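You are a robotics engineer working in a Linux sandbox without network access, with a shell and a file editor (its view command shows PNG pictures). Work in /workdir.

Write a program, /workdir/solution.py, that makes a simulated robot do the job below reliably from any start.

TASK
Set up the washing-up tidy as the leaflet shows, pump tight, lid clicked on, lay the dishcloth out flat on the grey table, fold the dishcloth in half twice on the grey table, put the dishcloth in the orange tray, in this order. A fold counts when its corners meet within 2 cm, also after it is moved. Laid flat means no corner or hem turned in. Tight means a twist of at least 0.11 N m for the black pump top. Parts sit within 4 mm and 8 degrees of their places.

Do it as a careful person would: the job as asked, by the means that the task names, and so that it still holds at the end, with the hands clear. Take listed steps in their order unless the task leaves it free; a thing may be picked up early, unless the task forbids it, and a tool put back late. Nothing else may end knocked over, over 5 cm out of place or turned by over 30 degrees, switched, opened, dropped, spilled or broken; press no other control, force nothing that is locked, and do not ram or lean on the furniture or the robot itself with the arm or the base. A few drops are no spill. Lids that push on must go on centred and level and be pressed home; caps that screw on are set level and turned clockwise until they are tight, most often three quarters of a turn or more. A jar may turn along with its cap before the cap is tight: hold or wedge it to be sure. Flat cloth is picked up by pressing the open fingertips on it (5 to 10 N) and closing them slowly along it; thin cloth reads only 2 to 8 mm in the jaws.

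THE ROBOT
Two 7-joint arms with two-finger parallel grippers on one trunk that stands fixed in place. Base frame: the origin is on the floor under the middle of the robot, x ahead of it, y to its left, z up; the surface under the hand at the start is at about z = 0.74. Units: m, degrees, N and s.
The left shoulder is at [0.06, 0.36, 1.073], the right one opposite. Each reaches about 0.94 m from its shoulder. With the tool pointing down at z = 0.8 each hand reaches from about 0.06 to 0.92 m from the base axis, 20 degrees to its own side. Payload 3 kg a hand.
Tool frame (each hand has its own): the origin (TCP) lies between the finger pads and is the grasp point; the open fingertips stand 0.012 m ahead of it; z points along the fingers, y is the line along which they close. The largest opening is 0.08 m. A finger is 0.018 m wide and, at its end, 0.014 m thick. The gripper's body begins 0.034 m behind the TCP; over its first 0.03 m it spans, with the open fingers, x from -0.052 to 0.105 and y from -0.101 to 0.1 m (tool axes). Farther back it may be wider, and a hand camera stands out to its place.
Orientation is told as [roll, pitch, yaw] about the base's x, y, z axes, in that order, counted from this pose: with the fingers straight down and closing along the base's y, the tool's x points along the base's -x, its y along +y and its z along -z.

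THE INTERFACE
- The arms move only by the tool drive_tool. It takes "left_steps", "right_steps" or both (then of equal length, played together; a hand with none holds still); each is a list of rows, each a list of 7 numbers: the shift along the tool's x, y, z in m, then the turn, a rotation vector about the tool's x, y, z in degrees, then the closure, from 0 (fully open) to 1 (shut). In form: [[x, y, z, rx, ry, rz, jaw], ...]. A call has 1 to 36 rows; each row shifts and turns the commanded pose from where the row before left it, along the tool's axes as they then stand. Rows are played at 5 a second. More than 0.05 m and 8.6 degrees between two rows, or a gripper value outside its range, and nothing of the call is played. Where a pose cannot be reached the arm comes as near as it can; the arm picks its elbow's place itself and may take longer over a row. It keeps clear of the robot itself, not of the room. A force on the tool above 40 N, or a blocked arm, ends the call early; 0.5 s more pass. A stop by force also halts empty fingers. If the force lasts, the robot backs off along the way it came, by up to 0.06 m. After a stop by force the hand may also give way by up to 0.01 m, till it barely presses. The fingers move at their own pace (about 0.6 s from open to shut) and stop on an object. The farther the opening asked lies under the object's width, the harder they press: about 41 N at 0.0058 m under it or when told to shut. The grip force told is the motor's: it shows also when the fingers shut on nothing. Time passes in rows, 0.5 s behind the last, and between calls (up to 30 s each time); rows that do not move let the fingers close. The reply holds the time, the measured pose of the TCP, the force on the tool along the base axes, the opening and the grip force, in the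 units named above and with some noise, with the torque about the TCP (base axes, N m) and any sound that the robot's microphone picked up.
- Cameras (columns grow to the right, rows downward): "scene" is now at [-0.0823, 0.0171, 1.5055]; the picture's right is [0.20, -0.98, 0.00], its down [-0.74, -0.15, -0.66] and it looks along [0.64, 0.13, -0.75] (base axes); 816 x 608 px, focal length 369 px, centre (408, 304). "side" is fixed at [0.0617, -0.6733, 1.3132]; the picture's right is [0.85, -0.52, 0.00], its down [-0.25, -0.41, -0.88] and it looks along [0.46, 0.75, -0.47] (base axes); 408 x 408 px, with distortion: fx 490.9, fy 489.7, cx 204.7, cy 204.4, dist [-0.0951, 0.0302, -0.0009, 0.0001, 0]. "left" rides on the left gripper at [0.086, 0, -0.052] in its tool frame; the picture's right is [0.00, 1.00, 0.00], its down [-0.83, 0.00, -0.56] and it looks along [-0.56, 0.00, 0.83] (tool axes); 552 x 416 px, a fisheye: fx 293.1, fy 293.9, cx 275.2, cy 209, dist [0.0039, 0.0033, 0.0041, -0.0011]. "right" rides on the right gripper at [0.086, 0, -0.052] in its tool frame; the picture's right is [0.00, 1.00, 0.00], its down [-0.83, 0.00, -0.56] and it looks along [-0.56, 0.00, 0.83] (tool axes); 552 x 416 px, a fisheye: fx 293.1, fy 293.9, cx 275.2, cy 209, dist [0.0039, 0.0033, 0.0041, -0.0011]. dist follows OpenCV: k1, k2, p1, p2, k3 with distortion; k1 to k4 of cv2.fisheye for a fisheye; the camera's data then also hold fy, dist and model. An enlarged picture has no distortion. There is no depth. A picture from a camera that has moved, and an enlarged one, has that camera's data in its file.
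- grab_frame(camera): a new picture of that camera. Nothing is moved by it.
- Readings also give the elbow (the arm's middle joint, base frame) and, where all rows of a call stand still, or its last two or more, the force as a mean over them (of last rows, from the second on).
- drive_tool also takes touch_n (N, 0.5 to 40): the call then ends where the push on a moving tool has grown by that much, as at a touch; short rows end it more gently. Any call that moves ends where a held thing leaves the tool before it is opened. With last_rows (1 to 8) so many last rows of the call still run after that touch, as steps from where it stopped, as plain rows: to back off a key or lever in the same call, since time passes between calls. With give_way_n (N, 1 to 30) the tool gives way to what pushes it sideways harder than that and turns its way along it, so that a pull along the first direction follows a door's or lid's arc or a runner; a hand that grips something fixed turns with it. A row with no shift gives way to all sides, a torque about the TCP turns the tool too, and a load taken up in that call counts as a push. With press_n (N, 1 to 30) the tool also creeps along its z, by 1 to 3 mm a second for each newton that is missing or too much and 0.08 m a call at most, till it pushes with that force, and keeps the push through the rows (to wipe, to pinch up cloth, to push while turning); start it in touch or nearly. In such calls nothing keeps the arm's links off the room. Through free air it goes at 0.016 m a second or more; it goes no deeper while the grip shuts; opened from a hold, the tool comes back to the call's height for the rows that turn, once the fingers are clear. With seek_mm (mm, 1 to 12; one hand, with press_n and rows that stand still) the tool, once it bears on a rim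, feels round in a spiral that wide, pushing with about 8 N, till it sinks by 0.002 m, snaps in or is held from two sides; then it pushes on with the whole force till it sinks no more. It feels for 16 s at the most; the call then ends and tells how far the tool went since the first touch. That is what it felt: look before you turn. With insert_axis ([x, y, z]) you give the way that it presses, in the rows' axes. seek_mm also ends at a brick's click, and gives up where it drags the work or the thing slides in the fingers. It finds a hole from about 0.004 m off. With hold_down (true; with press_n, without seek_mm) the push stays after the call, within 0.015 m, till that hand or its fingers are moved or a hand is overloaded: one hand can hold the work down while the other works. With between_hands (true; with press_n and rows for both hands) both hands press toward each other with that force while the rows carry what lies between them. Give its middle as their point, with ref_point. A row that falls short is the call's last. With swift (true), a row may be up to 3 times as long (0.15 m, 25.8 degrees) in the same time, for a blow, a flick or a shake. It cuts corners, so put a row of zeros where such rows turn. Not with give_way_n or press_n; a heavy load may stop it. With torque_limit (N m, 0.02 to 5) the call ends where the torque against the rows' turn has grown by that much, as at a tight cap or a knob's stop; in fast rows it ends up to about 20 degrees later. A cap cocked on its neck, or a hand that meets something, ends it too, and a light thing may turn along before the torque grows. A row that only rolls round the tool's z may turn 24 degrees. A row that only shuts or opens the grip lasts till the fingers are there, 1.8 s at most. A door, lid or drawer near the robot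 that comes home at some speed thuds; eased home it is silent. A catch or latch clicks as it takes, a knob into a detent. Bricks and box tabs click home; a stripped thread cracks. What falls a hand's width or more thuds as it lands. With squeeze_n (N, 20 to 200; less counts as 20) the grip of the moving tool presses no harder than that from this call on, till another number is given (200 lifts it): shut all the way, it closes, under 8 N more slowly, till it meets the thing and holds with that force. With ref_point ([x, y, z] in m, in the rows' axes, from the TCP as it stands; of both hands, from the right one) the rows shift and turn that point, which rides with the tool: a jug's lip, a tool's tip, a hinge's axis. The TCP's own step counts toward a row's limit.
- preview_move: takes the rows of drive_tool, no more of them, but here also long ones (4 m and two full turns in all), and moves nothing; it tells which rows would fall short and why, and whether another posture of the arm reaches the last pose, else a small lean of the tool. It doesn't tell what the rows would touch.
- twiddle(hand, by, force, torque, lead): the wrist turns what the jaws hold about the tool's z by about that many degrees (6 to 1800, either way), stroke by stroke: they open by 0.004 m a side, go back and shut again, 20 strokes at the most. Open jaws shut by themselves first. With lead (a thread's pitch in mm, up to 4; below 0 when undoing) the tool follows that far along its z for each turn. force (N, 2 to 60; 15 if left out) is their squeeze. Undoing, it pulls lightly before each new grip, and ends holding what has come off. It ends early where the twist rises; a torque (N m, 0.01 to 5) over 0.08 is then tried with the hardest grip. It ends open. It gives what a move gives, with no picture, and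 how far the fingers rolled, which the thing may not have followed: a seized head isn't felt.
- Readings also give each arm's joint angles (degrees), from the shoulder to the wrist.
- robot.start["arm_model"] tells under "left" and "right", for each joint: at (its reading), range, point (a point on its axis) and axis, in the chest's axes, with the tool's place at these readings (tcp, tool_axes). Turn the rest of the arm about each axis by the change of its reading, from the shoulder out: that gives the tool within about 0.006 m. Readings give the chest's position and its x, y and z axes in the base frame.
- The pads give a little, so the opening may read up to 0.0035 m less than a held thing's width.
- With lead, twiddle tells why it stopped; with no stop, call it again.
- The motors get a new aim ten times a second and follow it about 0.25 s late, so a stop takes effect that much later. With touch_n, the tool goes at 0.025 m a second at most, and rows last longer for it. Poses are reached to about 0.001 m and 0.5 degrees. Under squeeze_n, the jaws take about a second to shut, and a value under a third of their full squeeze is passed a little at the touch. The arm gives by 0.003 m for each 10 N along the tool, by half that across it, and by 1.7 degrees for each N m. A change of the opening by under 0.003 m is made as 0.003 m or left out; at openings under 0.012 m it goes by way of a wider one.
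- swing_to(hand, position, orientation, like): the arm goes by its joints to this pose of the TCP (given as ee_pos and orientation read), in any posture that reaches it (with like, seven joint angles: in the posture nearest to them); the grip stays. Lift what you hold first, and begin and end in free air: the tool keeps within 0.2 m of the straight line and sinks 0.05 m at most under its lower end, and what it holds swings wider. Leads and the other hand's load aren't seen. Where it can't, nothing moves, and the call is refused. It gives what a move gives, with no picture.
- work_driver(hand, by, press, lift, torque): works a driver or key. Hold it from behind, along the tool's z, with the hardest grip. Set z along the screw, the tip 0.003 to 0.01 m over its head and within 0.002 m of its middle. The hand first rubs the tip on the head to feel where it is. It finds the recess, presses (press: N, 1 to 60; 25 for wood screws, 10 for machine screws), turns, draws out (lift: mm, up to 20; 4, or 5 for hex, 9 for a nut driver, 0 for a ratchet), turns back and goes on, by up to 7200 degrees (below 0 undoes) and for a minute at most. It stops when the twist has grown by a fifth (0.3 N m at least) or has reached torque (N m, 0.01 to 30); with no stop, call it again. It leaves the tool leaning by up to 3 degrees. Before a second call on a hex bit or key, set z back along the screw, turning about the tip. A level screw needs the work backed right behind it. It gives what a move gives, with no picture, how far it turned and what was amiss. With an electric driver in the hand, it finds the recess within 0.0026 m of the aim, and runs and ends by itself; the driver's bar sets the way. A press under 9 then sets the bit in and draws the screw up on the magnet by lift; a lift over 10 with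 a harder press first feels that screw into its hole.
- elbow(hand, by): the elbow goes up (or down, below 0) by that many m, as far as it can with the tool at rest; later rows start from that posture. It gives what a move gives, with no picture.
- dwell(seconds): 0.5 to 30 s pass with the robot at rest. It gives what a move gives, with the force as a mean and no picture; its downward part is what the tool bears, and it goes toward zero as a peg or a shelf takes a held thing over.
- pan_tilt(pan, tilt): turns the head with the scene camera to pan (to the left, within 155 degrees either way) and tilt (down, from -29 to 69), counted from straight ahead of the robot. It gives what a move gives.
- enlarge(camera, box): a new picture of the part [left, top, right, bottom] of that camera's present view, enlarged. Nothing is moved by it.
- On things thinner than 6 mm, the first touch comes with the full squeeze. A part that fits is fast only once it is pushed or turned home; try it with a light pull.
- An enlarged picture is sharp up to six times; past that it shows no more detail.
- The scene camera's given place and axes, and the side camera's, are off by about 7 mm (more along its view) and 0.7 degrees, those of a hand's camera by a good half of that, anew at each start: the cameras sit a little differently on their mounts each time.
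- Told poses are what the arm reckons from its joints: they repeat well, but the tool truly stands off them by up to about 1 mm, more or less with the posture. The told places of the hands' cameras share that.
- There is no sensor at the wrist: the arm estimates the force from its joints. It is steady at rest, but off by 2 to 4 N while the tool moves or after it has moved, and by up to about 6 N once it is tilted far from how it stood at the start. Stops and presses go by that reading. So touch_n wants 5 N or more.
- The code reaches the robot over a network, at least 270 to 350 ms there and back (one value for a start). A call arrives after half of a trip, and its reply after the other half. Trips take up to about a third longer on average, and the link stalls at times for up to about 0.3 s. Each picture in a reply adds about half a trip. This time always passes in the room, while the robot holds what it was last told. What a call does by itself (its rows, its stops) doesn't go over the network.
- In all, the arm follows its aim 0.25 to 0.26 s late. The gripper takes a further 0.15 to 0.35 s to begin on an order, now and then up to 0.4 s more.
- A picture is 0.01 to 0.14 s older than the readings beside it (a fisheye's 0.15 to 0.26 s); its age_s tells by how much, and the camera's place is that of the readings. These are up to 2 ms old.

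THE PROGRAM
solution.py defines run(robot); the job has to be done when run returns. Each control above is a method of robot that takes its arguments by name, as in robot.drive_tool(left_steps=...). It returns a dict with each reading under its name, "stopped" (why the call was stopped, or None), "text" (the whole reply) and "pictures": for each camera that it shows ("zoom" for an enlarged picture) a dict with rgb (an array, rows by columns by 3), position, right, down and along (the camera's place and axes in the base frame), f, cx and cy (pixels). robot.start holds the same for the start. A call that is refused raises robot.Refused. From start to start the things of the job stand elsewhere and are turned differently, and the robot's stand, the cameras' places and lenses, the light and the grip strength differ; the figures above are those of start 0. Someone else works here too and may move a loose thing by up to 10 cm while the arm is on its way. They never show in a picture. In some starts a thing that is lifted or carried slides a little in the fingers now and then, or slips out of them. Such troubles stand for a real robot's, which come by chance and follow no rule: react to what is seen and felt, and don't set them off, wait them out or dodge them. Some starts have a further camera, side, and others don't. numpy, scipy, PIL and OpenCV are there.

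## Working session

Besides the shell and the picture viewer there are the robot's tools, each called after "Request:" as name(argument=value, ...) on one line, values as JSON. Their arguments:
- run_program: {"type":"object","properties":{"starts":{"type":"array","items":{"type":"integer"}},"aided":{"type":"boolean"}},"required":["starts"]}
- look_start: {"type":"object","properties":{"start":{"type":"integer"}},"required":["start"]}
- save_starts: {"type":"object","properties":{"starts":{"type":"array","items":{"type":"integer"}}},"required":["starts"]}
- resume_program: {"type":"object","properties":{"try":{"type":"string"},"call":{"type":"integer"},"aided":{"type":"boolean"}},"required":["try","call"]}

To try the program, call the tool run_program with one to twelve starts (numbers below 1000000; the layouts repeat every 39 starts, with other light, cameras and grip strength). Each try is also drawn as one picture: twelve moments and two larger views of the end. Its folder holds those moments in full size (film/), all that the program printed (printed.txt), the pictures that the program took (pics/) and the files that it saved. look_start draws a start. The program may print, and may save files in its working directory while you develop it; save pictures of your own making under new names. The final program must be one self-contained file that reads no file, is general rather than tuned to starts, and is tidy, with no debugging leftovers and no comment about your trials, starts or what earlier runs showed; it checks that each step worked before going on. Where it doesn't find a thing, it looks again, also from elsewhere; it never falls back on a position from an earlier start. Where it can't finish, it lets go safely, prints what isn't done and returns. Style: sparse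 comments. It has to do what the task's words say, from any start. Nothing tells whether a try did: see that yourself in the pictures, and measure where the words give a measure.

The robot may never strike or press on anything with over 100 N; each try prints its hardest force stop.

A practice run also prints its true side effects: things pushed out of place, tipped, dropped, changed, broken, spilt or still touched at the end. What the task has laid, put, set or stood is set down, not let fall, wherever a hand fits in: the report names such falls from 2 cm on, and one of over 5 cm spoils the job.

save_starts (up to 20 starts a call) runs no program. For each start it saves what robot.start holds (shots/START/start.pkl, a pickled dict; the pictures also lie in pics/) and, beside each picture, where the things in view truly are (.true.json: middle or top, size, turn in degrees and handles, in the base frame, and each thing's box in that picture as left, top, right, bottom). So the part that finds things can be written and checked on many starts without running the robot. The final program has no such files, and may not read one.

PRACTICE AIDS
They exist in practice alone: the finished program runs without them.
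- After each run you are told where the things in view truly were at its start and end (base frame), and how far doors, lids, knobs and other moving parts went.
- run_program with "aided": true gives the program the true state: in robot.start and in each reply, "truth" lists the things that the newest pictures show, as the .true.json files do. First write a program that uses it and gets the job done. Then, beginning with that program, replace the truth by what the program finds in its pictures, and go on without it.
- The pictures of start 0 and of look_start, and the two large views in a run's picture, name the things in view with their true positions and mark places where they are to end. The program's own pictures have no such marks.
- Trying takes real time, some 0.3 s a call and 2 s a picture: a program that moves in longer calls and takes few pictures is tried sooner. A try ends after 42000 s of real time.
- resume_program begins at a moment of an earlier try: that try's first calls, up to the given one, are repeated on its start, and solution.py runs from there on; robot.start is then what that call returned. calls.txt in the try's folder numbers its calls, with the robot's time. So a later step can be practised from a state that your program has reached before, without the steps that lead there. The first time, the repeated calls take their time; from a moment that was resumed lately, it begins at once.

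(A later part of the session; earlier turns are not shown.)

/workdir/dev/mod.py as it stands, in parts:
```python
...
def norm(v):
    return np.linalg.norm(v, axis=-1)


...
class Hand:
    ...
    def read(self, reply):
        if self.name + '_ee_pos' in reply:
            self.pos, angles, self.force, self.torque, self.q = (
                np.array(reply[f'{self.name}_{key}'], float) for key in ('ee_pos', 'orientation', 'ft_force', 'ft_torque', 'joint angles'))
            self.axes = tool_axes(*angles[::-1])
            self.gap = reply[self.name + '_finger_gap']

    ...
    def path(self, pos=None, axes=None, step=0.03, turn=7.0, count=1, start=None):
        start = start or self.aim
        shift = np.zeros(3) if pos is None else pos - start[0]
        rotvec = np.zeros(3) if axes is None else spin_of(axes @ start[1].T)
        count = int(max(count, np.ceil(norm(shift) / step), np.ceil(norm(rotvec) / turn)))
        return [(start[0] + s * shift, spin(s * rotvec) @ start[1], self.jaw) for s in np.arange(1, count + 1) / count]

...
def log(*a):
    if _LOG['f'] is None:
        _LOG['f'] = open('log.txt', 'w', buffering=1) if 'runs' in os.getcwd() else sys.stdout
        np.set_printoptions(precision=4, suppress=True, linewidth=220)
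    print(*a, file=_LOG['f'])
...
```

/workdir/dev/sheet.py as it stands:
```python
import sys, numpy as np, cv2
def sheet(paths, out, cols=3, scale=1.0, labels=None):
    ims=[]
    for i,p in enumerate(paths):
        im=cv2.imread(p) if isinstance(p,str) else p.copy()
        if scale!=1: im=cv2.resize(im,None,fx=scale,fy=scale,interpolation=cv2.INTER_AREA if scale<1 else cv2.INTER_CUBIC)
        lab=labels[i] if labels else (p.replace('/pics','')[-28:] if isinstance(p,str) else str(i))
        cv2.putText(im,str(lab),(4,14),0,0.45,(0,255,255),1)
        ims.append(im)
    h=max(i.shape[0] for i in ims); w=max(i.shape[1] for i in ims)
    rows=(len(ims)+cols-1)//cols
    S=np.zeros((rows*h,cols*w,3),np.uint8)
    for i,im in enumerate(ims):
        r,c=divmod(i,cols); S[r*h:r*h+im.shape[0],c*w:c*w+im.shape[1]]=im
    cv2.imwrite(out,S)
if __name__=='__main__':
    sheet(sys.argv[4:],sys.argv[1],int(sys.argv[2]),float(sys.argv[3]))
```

View /workdir/dev/v/a.png

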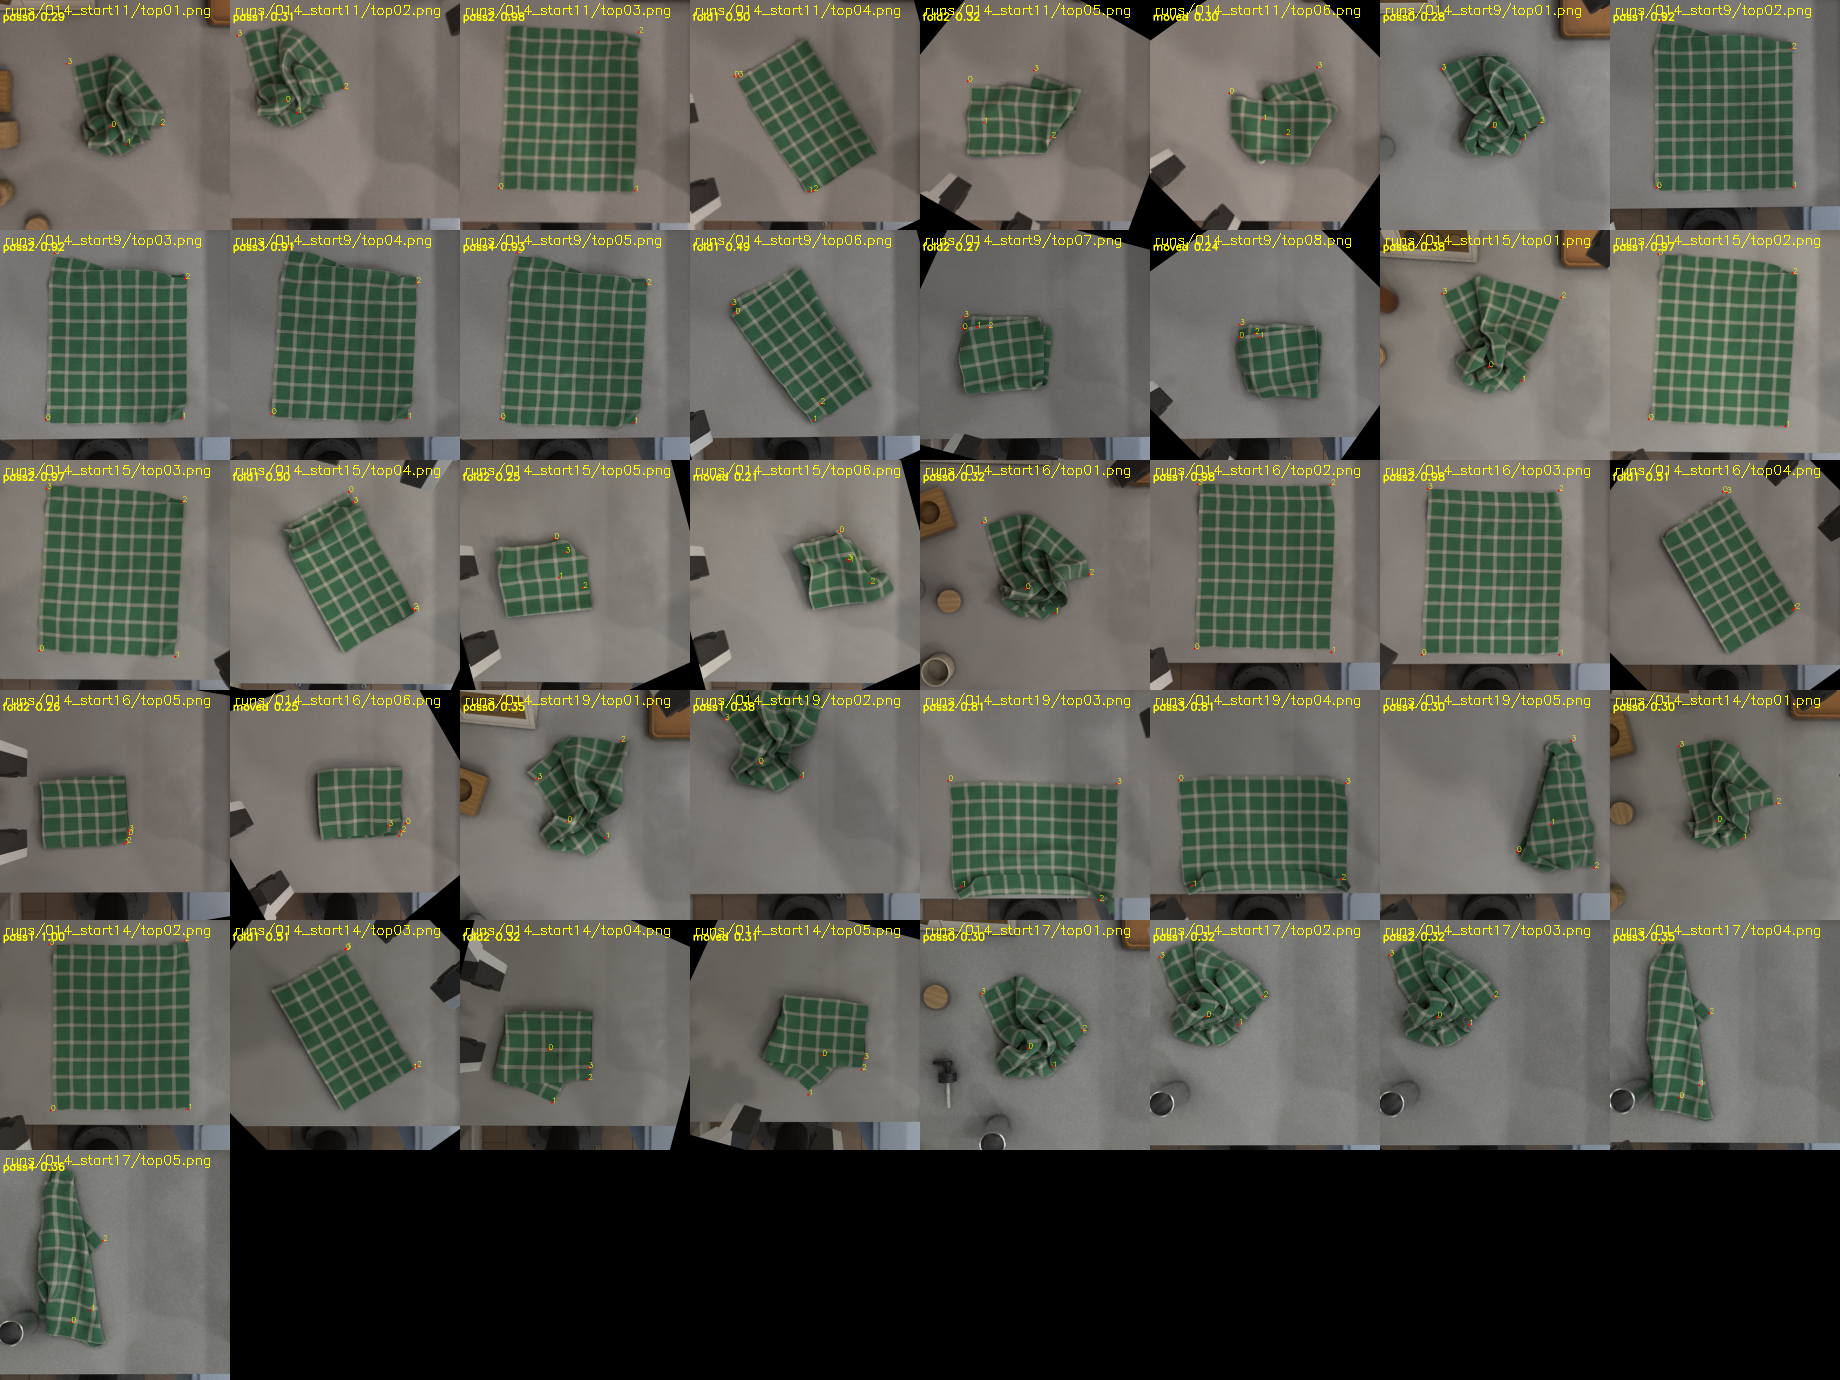

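```bash
cd /workdir; python3 - <<'EOF'
import re
for s in [11,9,0,10,12,15,16,19,14,7,17]:
    L=open(f'runs/014_start{s}/log.txt').read().split('\n')
    for i,l in enumerate(L):
        if 'HELD' in l:
            blk=L[max(0,i-9):i]
            pin=[b for b in blk if 'pinch' in b]
            pr=[b for b in blk if "press_n" in b][-1]; j=blk.index(pr); pre=blk[j-1]
            f=lambda b:re.findall(r'([LR])\[[^\]]*,([\d.]+)\] o\[([^\]]*)\] F\[[^\]]*,([-\d.]+)\] T\[[^\]]*\] g([\d.]+)',b)
            t=lambda b:float(re.search(r' t([\d.]+)',b).group(1))
            print(s,'dt%.1f'%(t(pr)-t(pre)),' | '.join('%s z%s F%s o%.0f -> z%s F%s g%s (%s)'%(a[0],a[1][2:],a[3],float(a[4])*1000,b[1][2:],b[3],b[4][3:],','.join('%.0f'%float(x) for x in b[2].split(','))) for a,b in zip(f(pre),f(pr))),l.strip()[5:])
EOF
```

```text
11 dt3.0 L z7541 F1.8 o36 -> z7539 F5.8 g023 (-0,0,17) | R z7572 F8.8 o36 -> z7573 F6.4 g000 (0,0,-29) [0.0023, 0.0]
11 dt3.3 L z7539 F2.6 o36 -> z7538 F7.4 g026 (-0,0,-1) | R z7544 F2.0 o36 -> z754 F6.8 g023 (0,-0,-1) [0.0026, 0.0023]
11 dt3.1 L z7541 F2.4 o30 -> z7539 F6.1 g000 (0,0,-92) | R z7542 F0.0 o31 -> z7538 F7.6 g016 (-0,0,88) [0.0, 0.0016]
11 dt6.5 L z7541 F1.5 o31 -> z7539 F10.4 g025 (0,0,-92) | R z7541 F2.2 o30 -> z7534 F9.7 g023 (-0,0,88) [0.0025, 0.0023]
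11 dt6.5 L z7558 F2.2 o40 -> z7555 F7.0 g029 (-0,-0,-58) | R z7558 F-0.7 o40 -> z7546 F7.0 g026 (-0,0,122) [0.0026, 0.0029]
11 dt3.9 R z7582 F0.7 o60 -> z754 F11.5 g031 (-1,0,84) [0.0031]
9 dt6.5 L z7537 F1.4 o30 -> z7533 F7.0 g032 (-0,-0,6) | R z7566 F4.4 o30 -> z7567 F6.6 g032 (0,0,-12) [0.0032, 0.0032]
9 dt6.5 L z7538 F2.0 o30 -> z7536 F6.6 g000 (-0,0,42) | R z7541 F1.0 o30 -> z7537 F13.8 g028 (0,0,136) [0.0, 0.0028]
9 dt6.4 L z7536 F1.6 o30 -> z7531 F7.0 g024 (0,-0,-50) | R z756 F5.1 o30 -> z7561 F6.0 g000 (0,-0,50) [0.0024, 0.0]
9 dt6.5 L z754 F0.6 o30 -> z7534 F9.6 g000 (-0,-0,36) | R z7541 F0.2 o30 -> z7539 F7.1 g028 (-0,0,132) [0.0, 0.0028]
9 dt6.5 L z7539 F1.2 o50 -> z7531 F6.0 g024 (0,0,-97) | R z7545 F1.5 o50 -> z7543 F7.6 g088 (-0,0,83) [0.0024, 0.0088]
9 dt6.5 L z7557 F2.0 o60 -> z7546 F11.0 g042 (0,-0,-63) | R z7584 F-0.5 o60 -> z7564 F11.5 g038 (-0,-15,117) [0.0038, 0.0042]
9 dt6.5 R z7589 F-0.9 o60 -> z7556 F10.0 g077 (-1,-0,87) [0.0077]
0 dt6.5 L z7539 F0.6 o36 -> z7538 F6.9 g023 (-0,-0,-34) | R z7543 F2.2 o36 -> z754 F7.1 g000 (0,0,-17) [0.0023, 0.0]
0 dt2.1 L z754 F-1.7 o36 -> z7538 F6.9 g023 (-0,-0,-40) | R z7546 F0.8 o36 -> z7543 F8.1 g000 (0,0,-9) [0.0023, 0.0]
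0 dt3.1 L z7542 F0.0 o36 -> z7539 F5.9 g078 (-0,-0,-41) | R z7546 F2.8 o36 -> z7545 F6.9 g000 (0,0,-6) [0.0078, 0.0]
0 dt2.7 L z7541 F-1.5 o36 -> z7538 F6.7 g023 (-0,0,-42) | R z7545 F3.3 o36 -> z7543 F6.3 g000 (0,0,-3) [0.0023, 0.0]
10 dt6.4 L z7577 F3.4 o30 -> z7575 F7.6 g020 (-0,-30,-171) | R z7553 F6.6 o30 -> z7553 F6.8 g023 (0,-0,-19) [0.002, 0.0023]
10 dt6.4 L z7556 F3.7 o30 -> z7554 F6.8 g035 (-0,-0,-37) | R z7561 F1.7 o30 -> z7557 F5.9 g027 (-0,15,-30) [0.0035, 0.0027]
10 dt6.5 L z7542 F1.3 o30 -> z7536 F11.3 g004 (0,0,-90) | R z754 F2.7 o30 -> z7541 F7.0 g027 (-0,0,90) [0.0004, 0.0027]
10 dt6.5 L z7537 F4.3 o30 -> z7538 F4.8 g000 (0,0,-90) | R z7541 F1.8 o30 -> z754 F17.3 g023 (-0,0,90) [0.0, 0.0023]
12 dt3.1 L z7557 F2.2 o36 -> z7553 F6.4 g034 (-0,-0,-8) | R z7593 F4.4 o36 -> z7581 F6.9 g000 (0,-15,17) [0.0034, 0.0]
12 dt6.5 L z7552 F-0.6 o36 -> z7549 F7.3 g030 (0,0,-105) | R z7586 F3.8 o36 -> z7585 F6.9 g000 (0,-15,14) [0.003, 0.0]
12 dt3.0 L z755 F3.0 o36 -> z7551 F6.2 g027 (-0,-0,-8) | R z7585 F4.6 o36 -> z758 F7.2 g000 (0,-15,14) [0.0027, 0.0]
12 dt3.0 L z7554 F1.8 o36 -> z755 F6.6 g038 (0,-0,-5) | R z7584 F3.0 o36 -> z7583 F7.0 g000 (0,-15,16) [0.0038, 0.0]
15 dt6.4 L z7544 F2.0 o30 -> z7542 F6.6 g027 (0,-0,-18) | R z7541 F-0.1 o30 -> z7533 F8.4 g027 (-0,0,47) [0.0027, 0.0027]
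15 dt6.4 L z7544 F1.5 o30 -> z7542 F5.5 g000 (0,0,-144) | R z7563 F0.5 o30 -> z7554 F2.7 g024 (-0,-15,132) [0.0, 0.0024]
15 dt2.8 L z7546 F-0.1 o36 -> z7539 F6.9 g015 (0,-0,-93) | R z7538 F0.3 o36 -> z7533 F8.4 g024 (-0,-0,87) [0.0015, 0.0024]
15 dt6.4 L z7561 F2.4 o60 -> z7546 F9.7 g048 (0,-0,-62) | R z7555 F-0.6 o60 -> z7542 F10.4 g102 (-0,-0,118) [0.0102, 0.0048]
15 dt3.3 R z7592 F1.0 o70 -> z7565 F10.3 g081 (0,-0,34) [0.0081]
16 dt3.0 L z7542 F0.9 o36 -> z7533 F7.2 g024 (0,-0,-48) | R z7538 F0.4 o36 -> z7558 F7.9 g063 (0,-0,-35) [0.0024, 0.0063]
16 dt6.5 L z7542 F-2.0 o35 -> z7538 F4.9 g000 (-0,-0,39) | R z7534 F3.4 o36 -> z7533 F8.6 g021 (-0,0,135) [0.0, 0.0021]
16 dt6.4 L z7542 F-0.6 o30 -> z7536 F7.0 g027 (0,0,-91) | R z7538 F-0.2 o30 -> z7534 F7.8 g027 (-0,-0,89) [0.0027, 0.0027]
16 dt6.4 L z7553 F-1.3 o60 -> z7541 F5.1 g036 (0,-0,-59) | R z7555 F0.2 o60 -> z7545 F4.8 g066 (0,0,121) [0.0066, 0.0036]
16 dt2.4 R z7579 F1.0 o60 -> z7554 F8.0 g033 (-0,-0,93) [0.0033]
19 dt3.1 L z7551 F4.4 o30 -> z755 F6.5 g000 (0,-0,0) | R z7558 F0.1 o30 -> z757 F8.1 g022 (-0,-15,84) [0.0, 0.0022]
19 dt2.1 L z7578 F4.9 o30 -> z76 F8.2 g043 (-0,-15,0) | R z7576 F-0.8 o30 -> z756 F7.5 g022 (-0,-30,75) [0.0043, 0.0022]
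19 dt6.6 L z7542 F3.0 o30 -> z754 F6.8 g006 (0,-0,-44) | R z7542 F1.3 o30 -> z7533 F6.6 g028 (-0,-0,46) [0.0006, 0.0028]
19 dt6.5 L z7541 F3.1 o30 -> z7543 F7.1 g019 (0,-0,-43) | R z7543 F0.8 o30 -> z7536 F6.9 g025 (-0,-0,41) [0.0019, 0.0025]
14 dt6.4 L z7541 F2.4 o36 -> z7539 F6.7 g026 (-0,0,-54) | R z7543 F3.7 o36 -> z7541 F7.1 g029 (0,0,-58) [0.0026, 0.0029]
14 dt2.9 L z7541 F2.9 o36 -> z7539 F7.4 g021 (0,0,-90) | R z7544 F0.9 o36 -> z7537 F7.2 g022 (-0,-0,90) [0.0021, 0.0022]
14 dt6.4 L z7553 F2.6 o40 -> z7544 F7.1 g043 (0,-0,-60) | R z7557 F1.7 o40 -> z7547 F7.1 g027 (-0,0,120) [0.0027, 0.0043]
14 dt3.4 L z7585 F1.3 o50 -> z7556 F10.5 g032 (-0,0,-98) | R z7614 F0.9 o50 -> z7564 F8.8 g038 (0,-15,82) [0.0032, 0.0038]
7 dt2.0 L z7562 F1.8 o30 -> z7554 F4.8 g020 (0,15,-25) | R z761 F7.6 o30 -> z7628 F8.3 g047 (0,-30,-3) [0.002, 0.0047]
7 dt6.5 L z7542 F2.8 o30 -> z7537 F6.9 g023 (0,-0,-49) | R z754 F4.8 o30 -> z7538 F7.5 g005 (-0,0,-89) [0.0023, 0.0005]
7 dt6.5 L z7542 F3.2 o30 -> z7539 F7.0 g025 (0,-0,-40) | R z7561 F7.6 o30 -> z7566 F7.3 g036 (0,-0,56) [0.0025, 0.0036]
7 dt6.4 L z7542 F4.2 o30 -> z7535 F7.1 g025 (-0,0,-54) | R z7542 F2.4 o30 -> z7539 F8.8 g022 (-0,-0,42) [0.0025, 0.0022]
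7 dt6.5 L z7541 F-1.0 o30 -> z7533 F6.5 g005 (0,-0,-86) | R z7542 F4.8 o30 -> z7539 F7.2 g022 (-0,0,94) [0.0022, 0.0005]
7 dt6.5 L z7537 F1.8 o30 -> z7535 F9.1 g027 (0,0,-85) | R z7542 F4.0 o30 -> z7539 F9.2 g023 (-0,0,94) [0.0023, 0.0027]
7 dt6.4 L z7597 F1.4 o60 -> z7566 F10.9 g040 (0,-30,-120) | R z7562 F1.2 o60 -> z7544 F9.9 g040 (0,-0,60) [0.004, 0.004]
7 dt6.5 L z7592 F3.6 o50 -> z7575 F10.3 g041 (0,-0,-91) | R z7613 F4.5 o50 -> z7578 F9.8 g022 (-0,-15,89) [0.0022, 0.0041]
17 dt6.4 L z7537 F2.0 o30 -> z7536 F6.8 g028 (0,-0,4) | R z7566 F6.7 o30 -> z7564 F6.8 g003 (0,-0,14) [0.0028, 0.0003]
17 dt6.4 L z7542 F1.4 o30 -> z7537 F6.0 g028 (0,-0,5) | R z7565 F7.8 o30 -> z7564 F6.8 g007 (0,-0,11) [0.0028, 0.0007]
17 dt6.4 L z7539 F1.6 o30 -> z7537 F8.0 g024 (0,-0,-17) | R z7563 F6.5 o30 -> z7563 F6.9 g010 (0,-0,15) [0.0024, 0.001]
17 dt6.4 L z7543 F2.6 o30 -> z7544 F6.7 g028 (-0,-0,-31) | R z7588 F2.1 o30 -> z7574 F8.4 g028 (0,-30,25) [0.0028, 0.0028]
```

```bash
cd /workdir; for s in 9 15 14 16; do ls runs/014_start$s/pics/*.png | sed 's/.*pics.//' | paste -sd' '; done; python3 - <<'EOF'
import sys,glob; sys.path.insert(0,'dev')
from sheet import sheet
import cv2
ims=[];lab=[]
for s in (9,15,14,16,11):
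    f=sorted(glob.glob(f'runs/014_start{s}/pics/*.png'))
    h=[x for x in f if x.endswith(('left.png','right.png')) and '000_' not in x][:4]
    for x in h: ims.append(cv2.imread(x)[130:416,110:442]); lab.append(f'{s} '+x[-14:])
sheet(ims,'dev/v/a.png',4,1.1,lab)
EOF
```

```text
000_left.png 000_right.png 000_scene.png 000_side.png 003_scene.png 016_zoom.png 030_zoom.png 033_left.png 034_right.png 039_left.png 040_right.png 045_zoom.png 061_zoom.png 076_zoom.png 090_zoom.png 100_zoom.png 102_left.png 103_right.png 109_zoom.png 119_zoom.png 121_right.png 122_left.png 128_zoom.png 136_zoom.png 139_right.png 143_zoom.png
000_left.png 000_right.png 000_scene.png 000_side.png 003_scene.png 015_zoom.png 029_zoom.png 032_left.png 033_right.png 038_left.png 039_right.png 045_zoom.png 061_zoom.png 072_zoom.png 074_left.png 075_right.png 081_zoom.png 092_zoom.png 094_right.png 095_left.png 101_zoom.png 110_zoom.png 112_right.png 117_zoom.png
000_left.png 000_right.png 000_scene.png 000_side.png 003_scene.png 017_zoom.png 031_zoom.png 034_left.png 035_right.png 040_left.png 041_right.png 046_zoom.png 057_zoom.png 060_left.png 061_right.png 068_zoom.png 079_zoom.png 081_right.png 082_left.png 088_zoom.png 098_zoom.png 101_left.png 102_right.png 108_zoom.png
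000_left.png 000_right.png 000_scene.png 000_side.png 003_scene.png 015_zoom.png 029_zoom.png 032_left.png 033_right.png 038_left.png 039_right.png 045_zoom.png 060_zoom.png 071_zoom.png 074_left.png 075_right.png 081_zoom.png 091_zoom.png 094_right.png 095_left.png 101_zoom.png 110_zoom.png 112_right.png 117_zoom.png
```

View /workdir/dev/v/a.png

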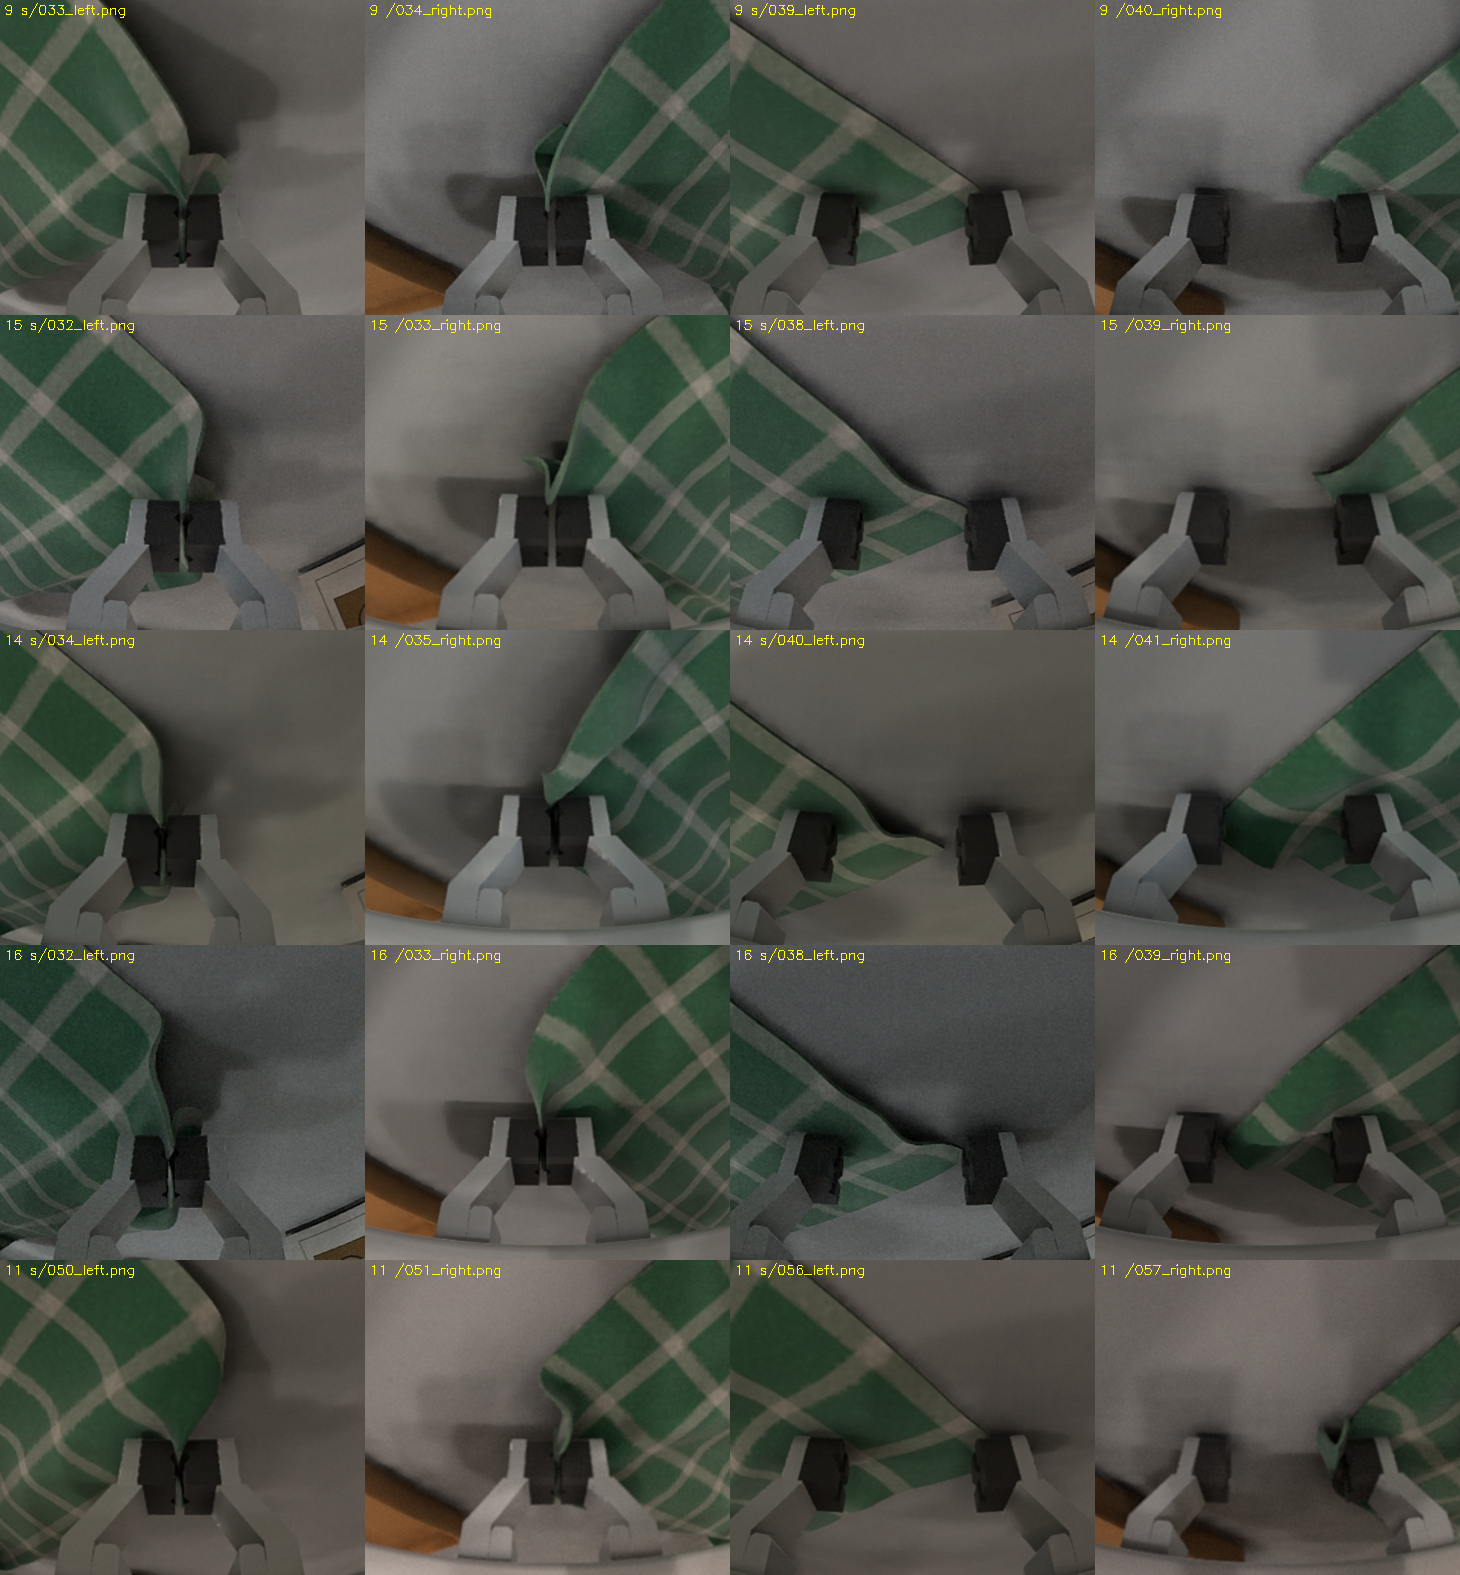

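```bash
cd /workdir; python3 - <<'EOF'
import sys,glob; sys.path.insert(0,'dev')
from sheet import sheet
import cv2
ims=[];lab=[]
for s,ns in ((9,'119 121 122 128'),(15,'092 094 095 101'),(14,'079 081 082 088'),(16,'091 094 095 101')):
    for n in ns.split():
        x=glob.glob(f'runs/014_start{s}/pics/{n}_*.png')[0]; im=cv2.imread(x)
        if 'zoom' in x:
            h,w=im.shape[:2]
            im=cv2.resize(im[h//8:h*7//8,w//2-h*3//8*460//400:w//2+h*3//8*460//400] if w>h else im[100:450,70:480],(460,400))
        else: im=im[16:416,46:506]
        ims.append(im); lab.append(f'{s} '+x[-14:])
sheet(ims,'dev/v/a.png',4,1.0,lab)
EOF
for s in 9 15 14 16 11 7; do echo == $s; grep "CLOTH\|pinch" runs/014_start$s/log.txt | tail -14 | grep -A5 "CLOTH fold1" | cut -c1-150; done
```

```text
== 9
CLOTH fold1 [[0.636, 0.07, 0.751], [0.421, -0.085, 0.749], [0.455, -0.1, 0.741], [0.653, 0.077, 0.741]] 0.49 0.763 
   pinch right [ 0.5961 -0.1138  0.74  ] dir 207 [-90.   0. -15. -15.] yaw 117 [ -10.   31.   29.  116.    0.   40. -102.]
   pinch left [ 0.5448 -0.0117  0.74  ] dir 207 [90.  0.  0.  0.] yaw -63 [  4.  28.  32. 121. -24.  37. -12.]
CLOTH hang [[0.682, 0.082, 0.79], [0.652, 0.037, 0.755], [0.676, 0.054, 0.764], [0.672, 0.077, 0.755]] 0.08 0.899 
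CLOTH laid [[0.607, 0.071, 0.744], [0.608, 0.045, 0.741], [0.606, 0.022, 0.751], [0.629, 0.07, 0.741]] 0.23 0.778 
CLOTH fold2 [[0.605, 0.075, 0.742], [0.608, 0.047, 0.741], [0.607, 0.024, 0.75], [0.629, 0.073, 0.741]] 0.27 0.763 
== 15
CLOTH fold1 [[0.671, -0.077, 0.746], [0.433, -0.21, 0.743], [0.437, -0.206, 0.757], [0.65, -0.086, 0.745]] 0.5 0.773 
   pinch right [ 0.54   -0.1267  0.74  ] dir 208 [-90.   0.   0.   0.] yaw 118 [-14.  23.  35. 129. -24.  34. -80.]
   pinch left [ 0.4818 -0.0188  0.74  ] dir 208 [90.  0.  0.  0.] yaw -62 [ 41.  18.  -0. 131.   0.  31. -21.]
CLOTH hang [[0.594, -0.029, 0.744], [0.535, -0.044, 0.741], [0.568, -0.086, 0.76], [0.596, -0.071, 0.749]] 0.12 0.893 
CLOTH laid [[0.577, -0.028, 0.753], [0.499, -0.037, 0.741], [0.477, -0.084, 0.743], [0.551, -0.05, 0.741]] 0.22 0.786 
CLOTH fold2 [[0.577, -0.028, 0.753], [0.499, -0.037, 0.741], [0.479, -0.085, 0.741], [0.55, -0.05, 0.741]] 0.25 0.777 
== 14
CLOTH fold1 [[0.743, -0.07, 0.742], [0.505, -0.205, 0.741], [0.51, -0.213, 0.742], [0.745, -0.072, 0.744]] 0.51 0.755 
   pinch right [ 0.6117 -0.1193  0.74  ] dir 210 [-90.   0.   0.   0.] yaw 120 [ -9.  32.  30. 114. -24.  41. -84.]
   pinch left [ 0.5512 -0.0131  0.74  ] dir 210 [90.  0.  0.  0.] yaw -60 [ 36.  24.  -0. 121.   0.  35. -25.]
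CLOTH hang [[0.517, -0.018, 0.742], [0.434, -0.043, 0.741], [0.441, -0.098, 0.757], [0.464, -0.09, 0.754]] 0.12 0.893 
CLOTH laid [[0.543, -0.016, 0.741], [0.438, -0.022, 0.741], [0.484, -0.096, 0.741], [0.507, -0.096, 0.745]] 0.3 0.768 
CLOTH fold2 [[0.543, -0.016, 0.741], [0.437, -0.023, 0.741], [0.484, -0.095, 0.741], [0.507, -0.096, 0.746]] 0.32 0.767 
== 16
CLOTH fold1 [[0.739, -0.016, 0.741], [0.503, -0.156, 0.741], [0.506, -0.161, 0.741], [0.737, -0.024, 0.743]] 0.51 0.753 
   pinch right [ 0.6054 -0.0778  0.74  ] dir 211 [-90.   0.   0.   0.] yaw 121 [ -4.  34.  30. 111. -24.  42. -81.]
   pinch left [0.544  0.0254 0.74  ] dir 211 [90.  0.  0.  0.] yaw -59 [ 32.  21.   0. 127.  -0.  32. -26.]
CLOTH hang [[0.466, -0.04, 0.758], [0.451, -0.031, 0.76], [0.454, -0.038, 0.77], [0.468, -0.04, 0.761]] 0.07 0.896 
CLOTH laid [[0.513, -0.045, 0.742], [0.496, -0.037, 0.741], [0.5, -0.043, 0.742], [0.522, -0.046, 0.741]] 0.22 0.781 
CLOTH fold2 [[0.513, -0.047, 0.741], [0.495, -0.039, 0.741], [0.498, -0.044, 0.742], [0.521, -0.048, 0.741]] 0.26 0.775 
== 11
CLOTH fold1 [[0.582, 0.072, 0.741], [0.351, -0.076, 0.746], [0.353, -0.086, 0.744], [0.582, 0.064, 0.741]] 0.5 0.755 
   pinch right [ 0.5333 -0.1229  0.74  ] dir 212 [-90.   0.   0.   0.] yaw 122 [-14.  23.  35. 130. -25.  34. -83.]
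   pinch left [ 0.47   -0.0216  0.74  ] dir 212 [90.  0.  0.  0.] yaw -58 [ 42.  17.   0. 133.  -0.  30. -16.]
CLOTH hang [[0.59, 0.066, 0.749], [0.59, 0.074, 0.766], [0.481, -0.103, 0.749], [0.605, -0.058, 0.741]] 0.19 0.888 
CLOTH laid [[0.571, 0.063, 0.741], [0.489, 0.033, 0.741], [0.46, -0.102, 0.743], [0.593, -0.067, 0.742]] 0.3 0.785 
CLOTH fold2 [[0.572, 0.065, 0.741], [0.489, 0.033, 0.741], [0.46, -0.102, 0.743], [0.594, -0.067, 0.741]] 0.32 0.784 
== 7
CLOTH fold1 [[0.704, -0.053, 0.742], [0.692, -0.041, 0.762], [0.424, 0.124, 0.757], [0.416, 0.108, 0.754]] 0.5 0.762 
   pinch right [ 0.5103 -0.0504  0.74  ] dir -30 [90.  0.  0.  0.] yaw 60 [ 32.  16.   0. 135.  -0.  29. -28.]
   pinch left [0.5582 0.0331 0.74  ] dir -30 [-90.   0. -30. -30.] yaw -120 [  24.   29.   -1.  113.   41.   50. -127.]
CLOTH hang [[0.649, 0.056, 0.752], [0.661, 0.078, 0.776], [0.611, 0.096, 0.763], [0.611, 0.073, 0.768]] 0.1 0.929 
CLOTH laid [[0.644, 0.056, 0.751], [0.656, 0.078, 0.775], [0.605, 0.096, 0.764], [0.606, 0.073, 0.768]] 0.1 0.929 
CLOTH fold2 [[0.673, 0.009, 0.741], [0.664, 0.048, 0.741], [0.602, 0.058, 0.741], [0.622, 0.041, 0.741]] 0.17 0.836 
```

View /workdir/dev/v/a.png

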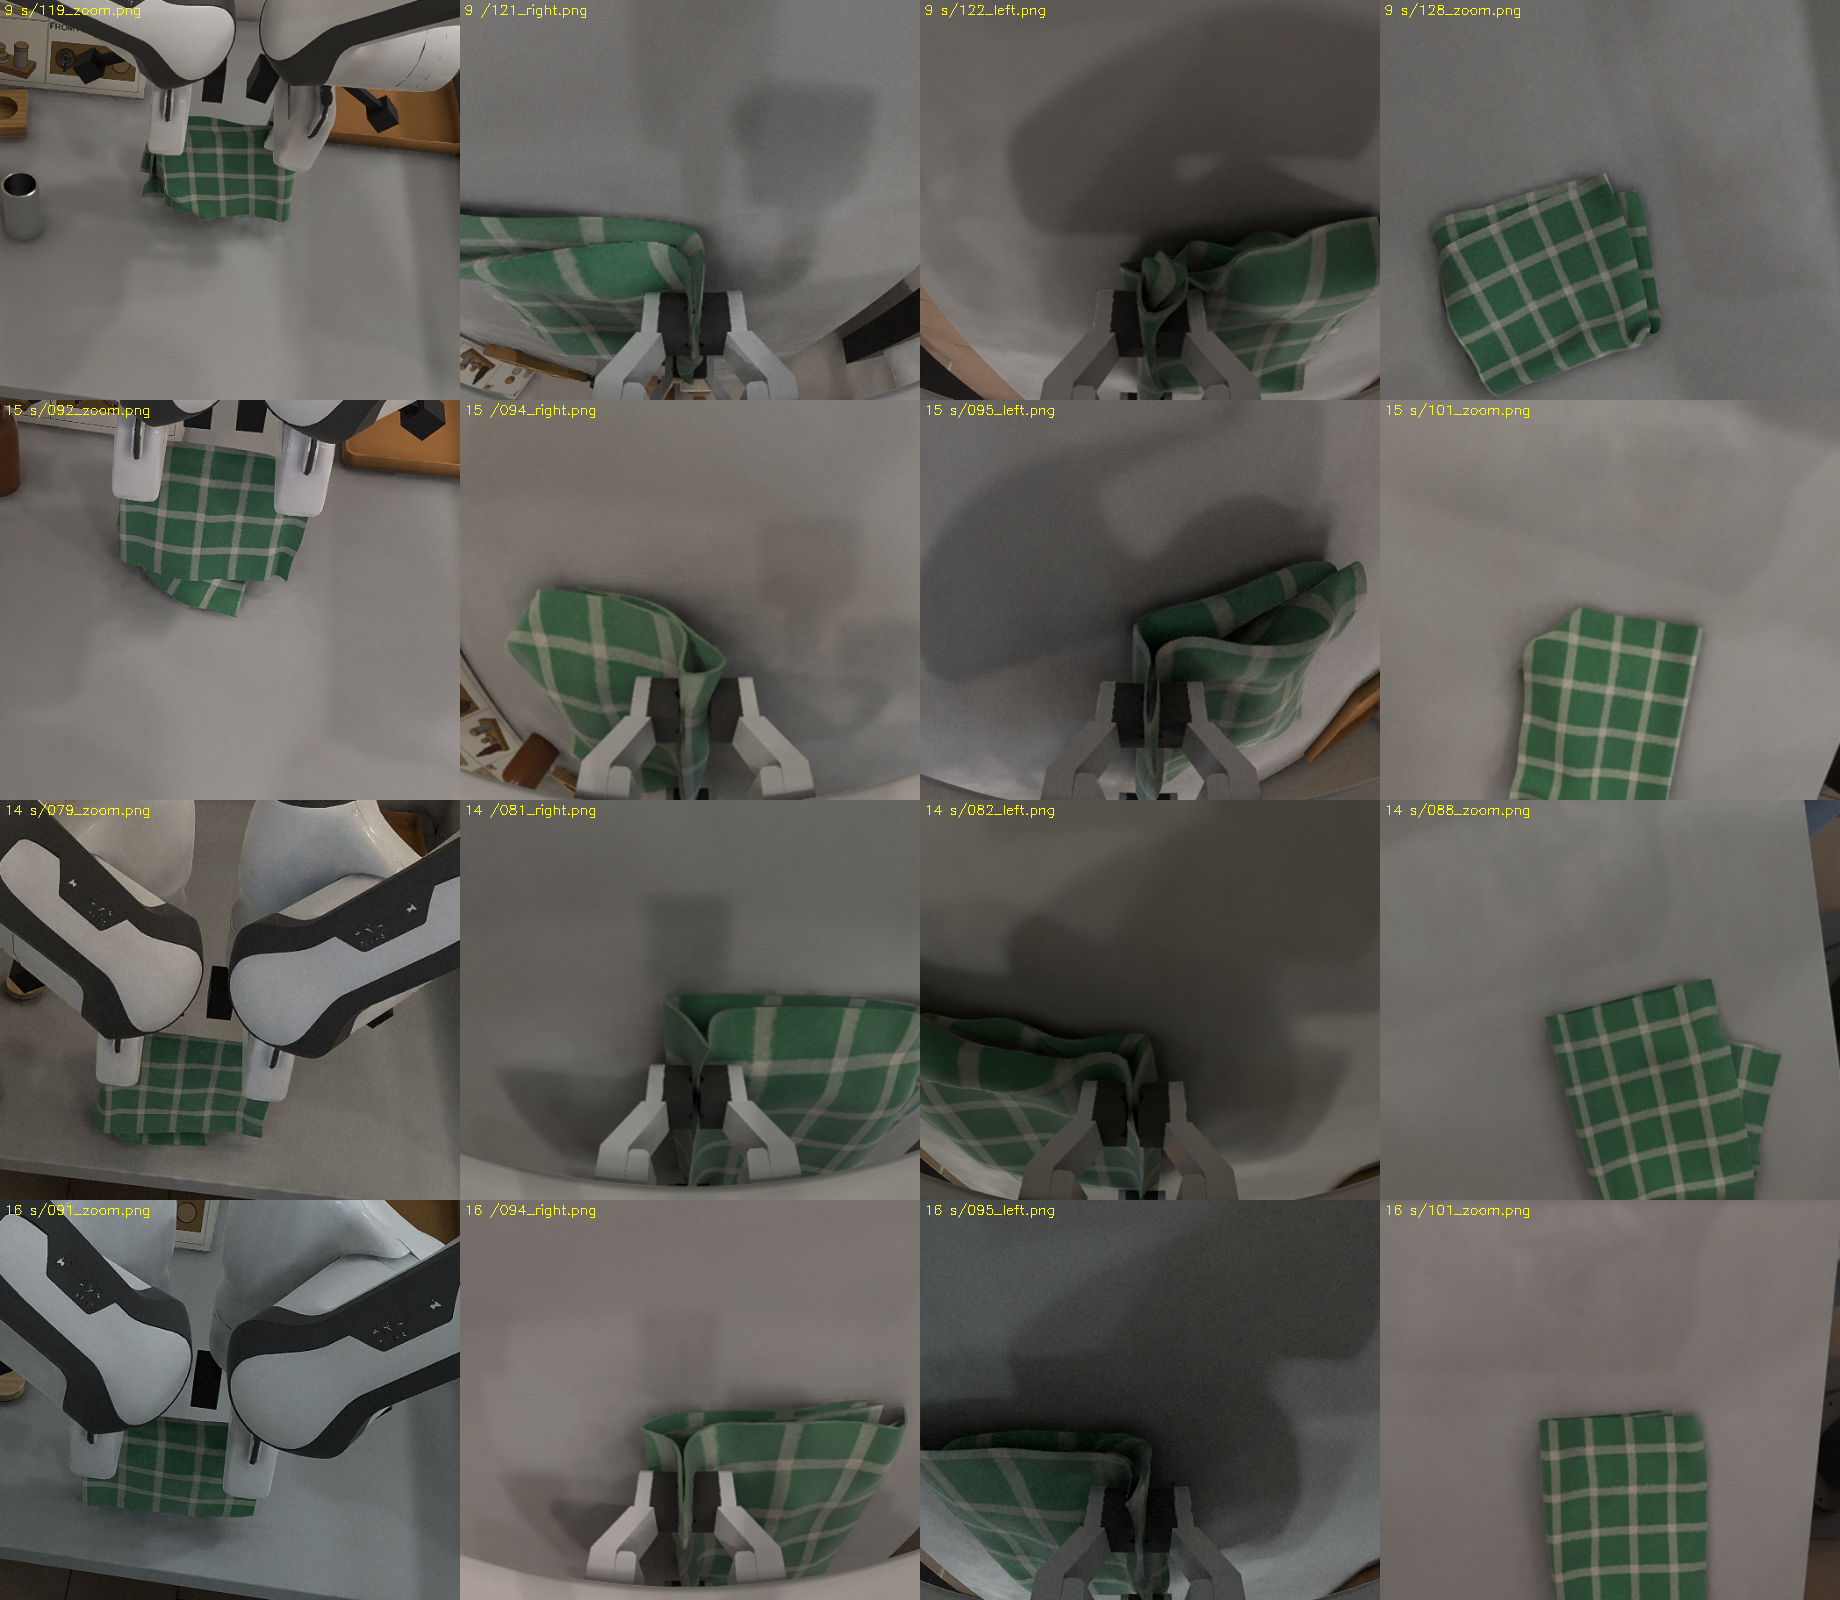

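```bash
cd /workdir; python3 - <<'EOF'
import re,glob,numpy as np
rows=[]
for f in sorted(glob.glob('runs/01[34]_start*/log.txt')):
    C=None;pend={};op=0
    for l in open(f):
        if l.startswith('CLOTH'):
            C=np.array(eval(re.search(r'\[\[.*?\]\]',l).group(0))); op=float(l.split(']]')[1].split()[0]); tag=l.split()[1]
        m=re.match(r'\s+pinch (\w+) \[([^\]]*)\] dir (-?\d+).*yaw (-?\d+)',l)
        if m: pend[m.group(1)[0].upper()]=(np.array(m.group(2).split(),float),float(m.group(3)),float(m.group(4)))
        if 'press_n\': 7' in l and pend and tag.startswith(('pass','last')):
            for h,g in re.findall(r'([LR])\[[^\]]*\] o\[[^\]]*\] F\[[^\]]*\] T\[[^\]]*\] g([\d.]+)',l):
                if h in pend:
                    p,d,y=pend[h]; dist=np.linalg.norm(C[:,:2]-p[:2],axis=1); k=dist.argmin()
                    if dist[k]<0.045: rows.append((k,'flat' if op>0.75 else 'heap',round(((y+90-d)+90)%180-90),round(dist[k]*1000),float(g)*1000,h,f[5:16]))
            pend={}
for k in range(4):
    for st in('flat','heap'):
        print(k,st,' '.join('%s(%d,%d):%.1f'%(r[5],r[2],r[3],r[4]) for r in rows if r[0]==k and r[1]==st))
EOF
```

```text
0 flat L(0,18):0.0 L(0,23):0.0 L(0,40):0.0 L(0,28):0.0 L(0,42):0.6 L(0,33):1.9 R(-23,37):2.2 L(0,31):0.0 L(0,32):0.0
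0 heap R(0,24):2.1 L(-30,4):1.9 R(0,27):0.0 L(0,11):1.4 L(0,27):1.8 R(0,37):0.5
1 flat L(0,18):3.6 R(0,12):2.5 R(0,25):2.4 R(0,30):2.4 R(0,28):2.1 R(0,33):2.8 R(0,32):2.8
1 heap L(0,25):2.8 L(0,9):1.8 R(0,27):1.9 L(-15,8):2.5 R(0,24):2.2 L(0,3):2.8 R(0,34):2.3 L(0,32):3.5 L(0,35):4.3
2 flat L(0,18):0.0 R(0,7):2.4 R(0,27):0.0
2 heap R(-15,19):0.0 R(15,15):0.0 R(0,22):0.0 L(0,22):6.8 L(0,19):8.0 R(-30,26):2.3 R(15,25):2.1 R(0,18):7.5 R(30,14):3.1 L(-30,21):2.5 L(0,2):2.2 R(30,12):2.4 R(0,18):2.1 R(0,18):0.0 R(0,21):0.0 R(0,20):0.0 R(0,20):0.0 R(0,38):2.7 R(0,16):0.0 R(23,19):2.3 R(23,15):0.0 R(22,17):0.0 R(22,18):0.0 R(22,18):0.0 R(-23,25):2.9 R(23,38):2.7 R(0,18):6.3 R(23,22):0.3 R(22,23):0.7 R(23,23):1.0 R(23,32):2.8 R(45,23):2.2 R(45,27):2.2 R(22,33):4.7 R(0,34):3.6 R(0,23):3.2
3 flat R(0,38):2.8 R(0,34):2.5 L(0,15):2.5 L(0,39):2.4
3 heap L(-30,21):6.2 R(0,6):2.3 L(30,20):2.7 L(0,17):2.7 L(0,20):2.5 L(0,20):2.4 L(-30,29):2.4 L(0,7):2.5 L(0,22):2.6 L(0,21):2.4 R(0,26):2.4 L(-45,21):2.3 L(-45,20):2.3 L(-45,21):7.8 L(-45,19):2.3 L(0,24):2.0 L(45,33):2.3 L(22,30):2.6 L(-45,20):3.4 L(45,25):3.0 L(-22,21):2.7 L(-23,24):3.8 L(-22,20):2.6 L(0,33):2.7 L(-22,29):2.4 L(23,32):2.8 L(23,33):2.8 L(0,32):2.4 L(23,32):2.8 L(0,17):0.0 L(22,13):2.0 L(0,16):2.3 L(0,16):2.5 L(23,34):3.2
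```

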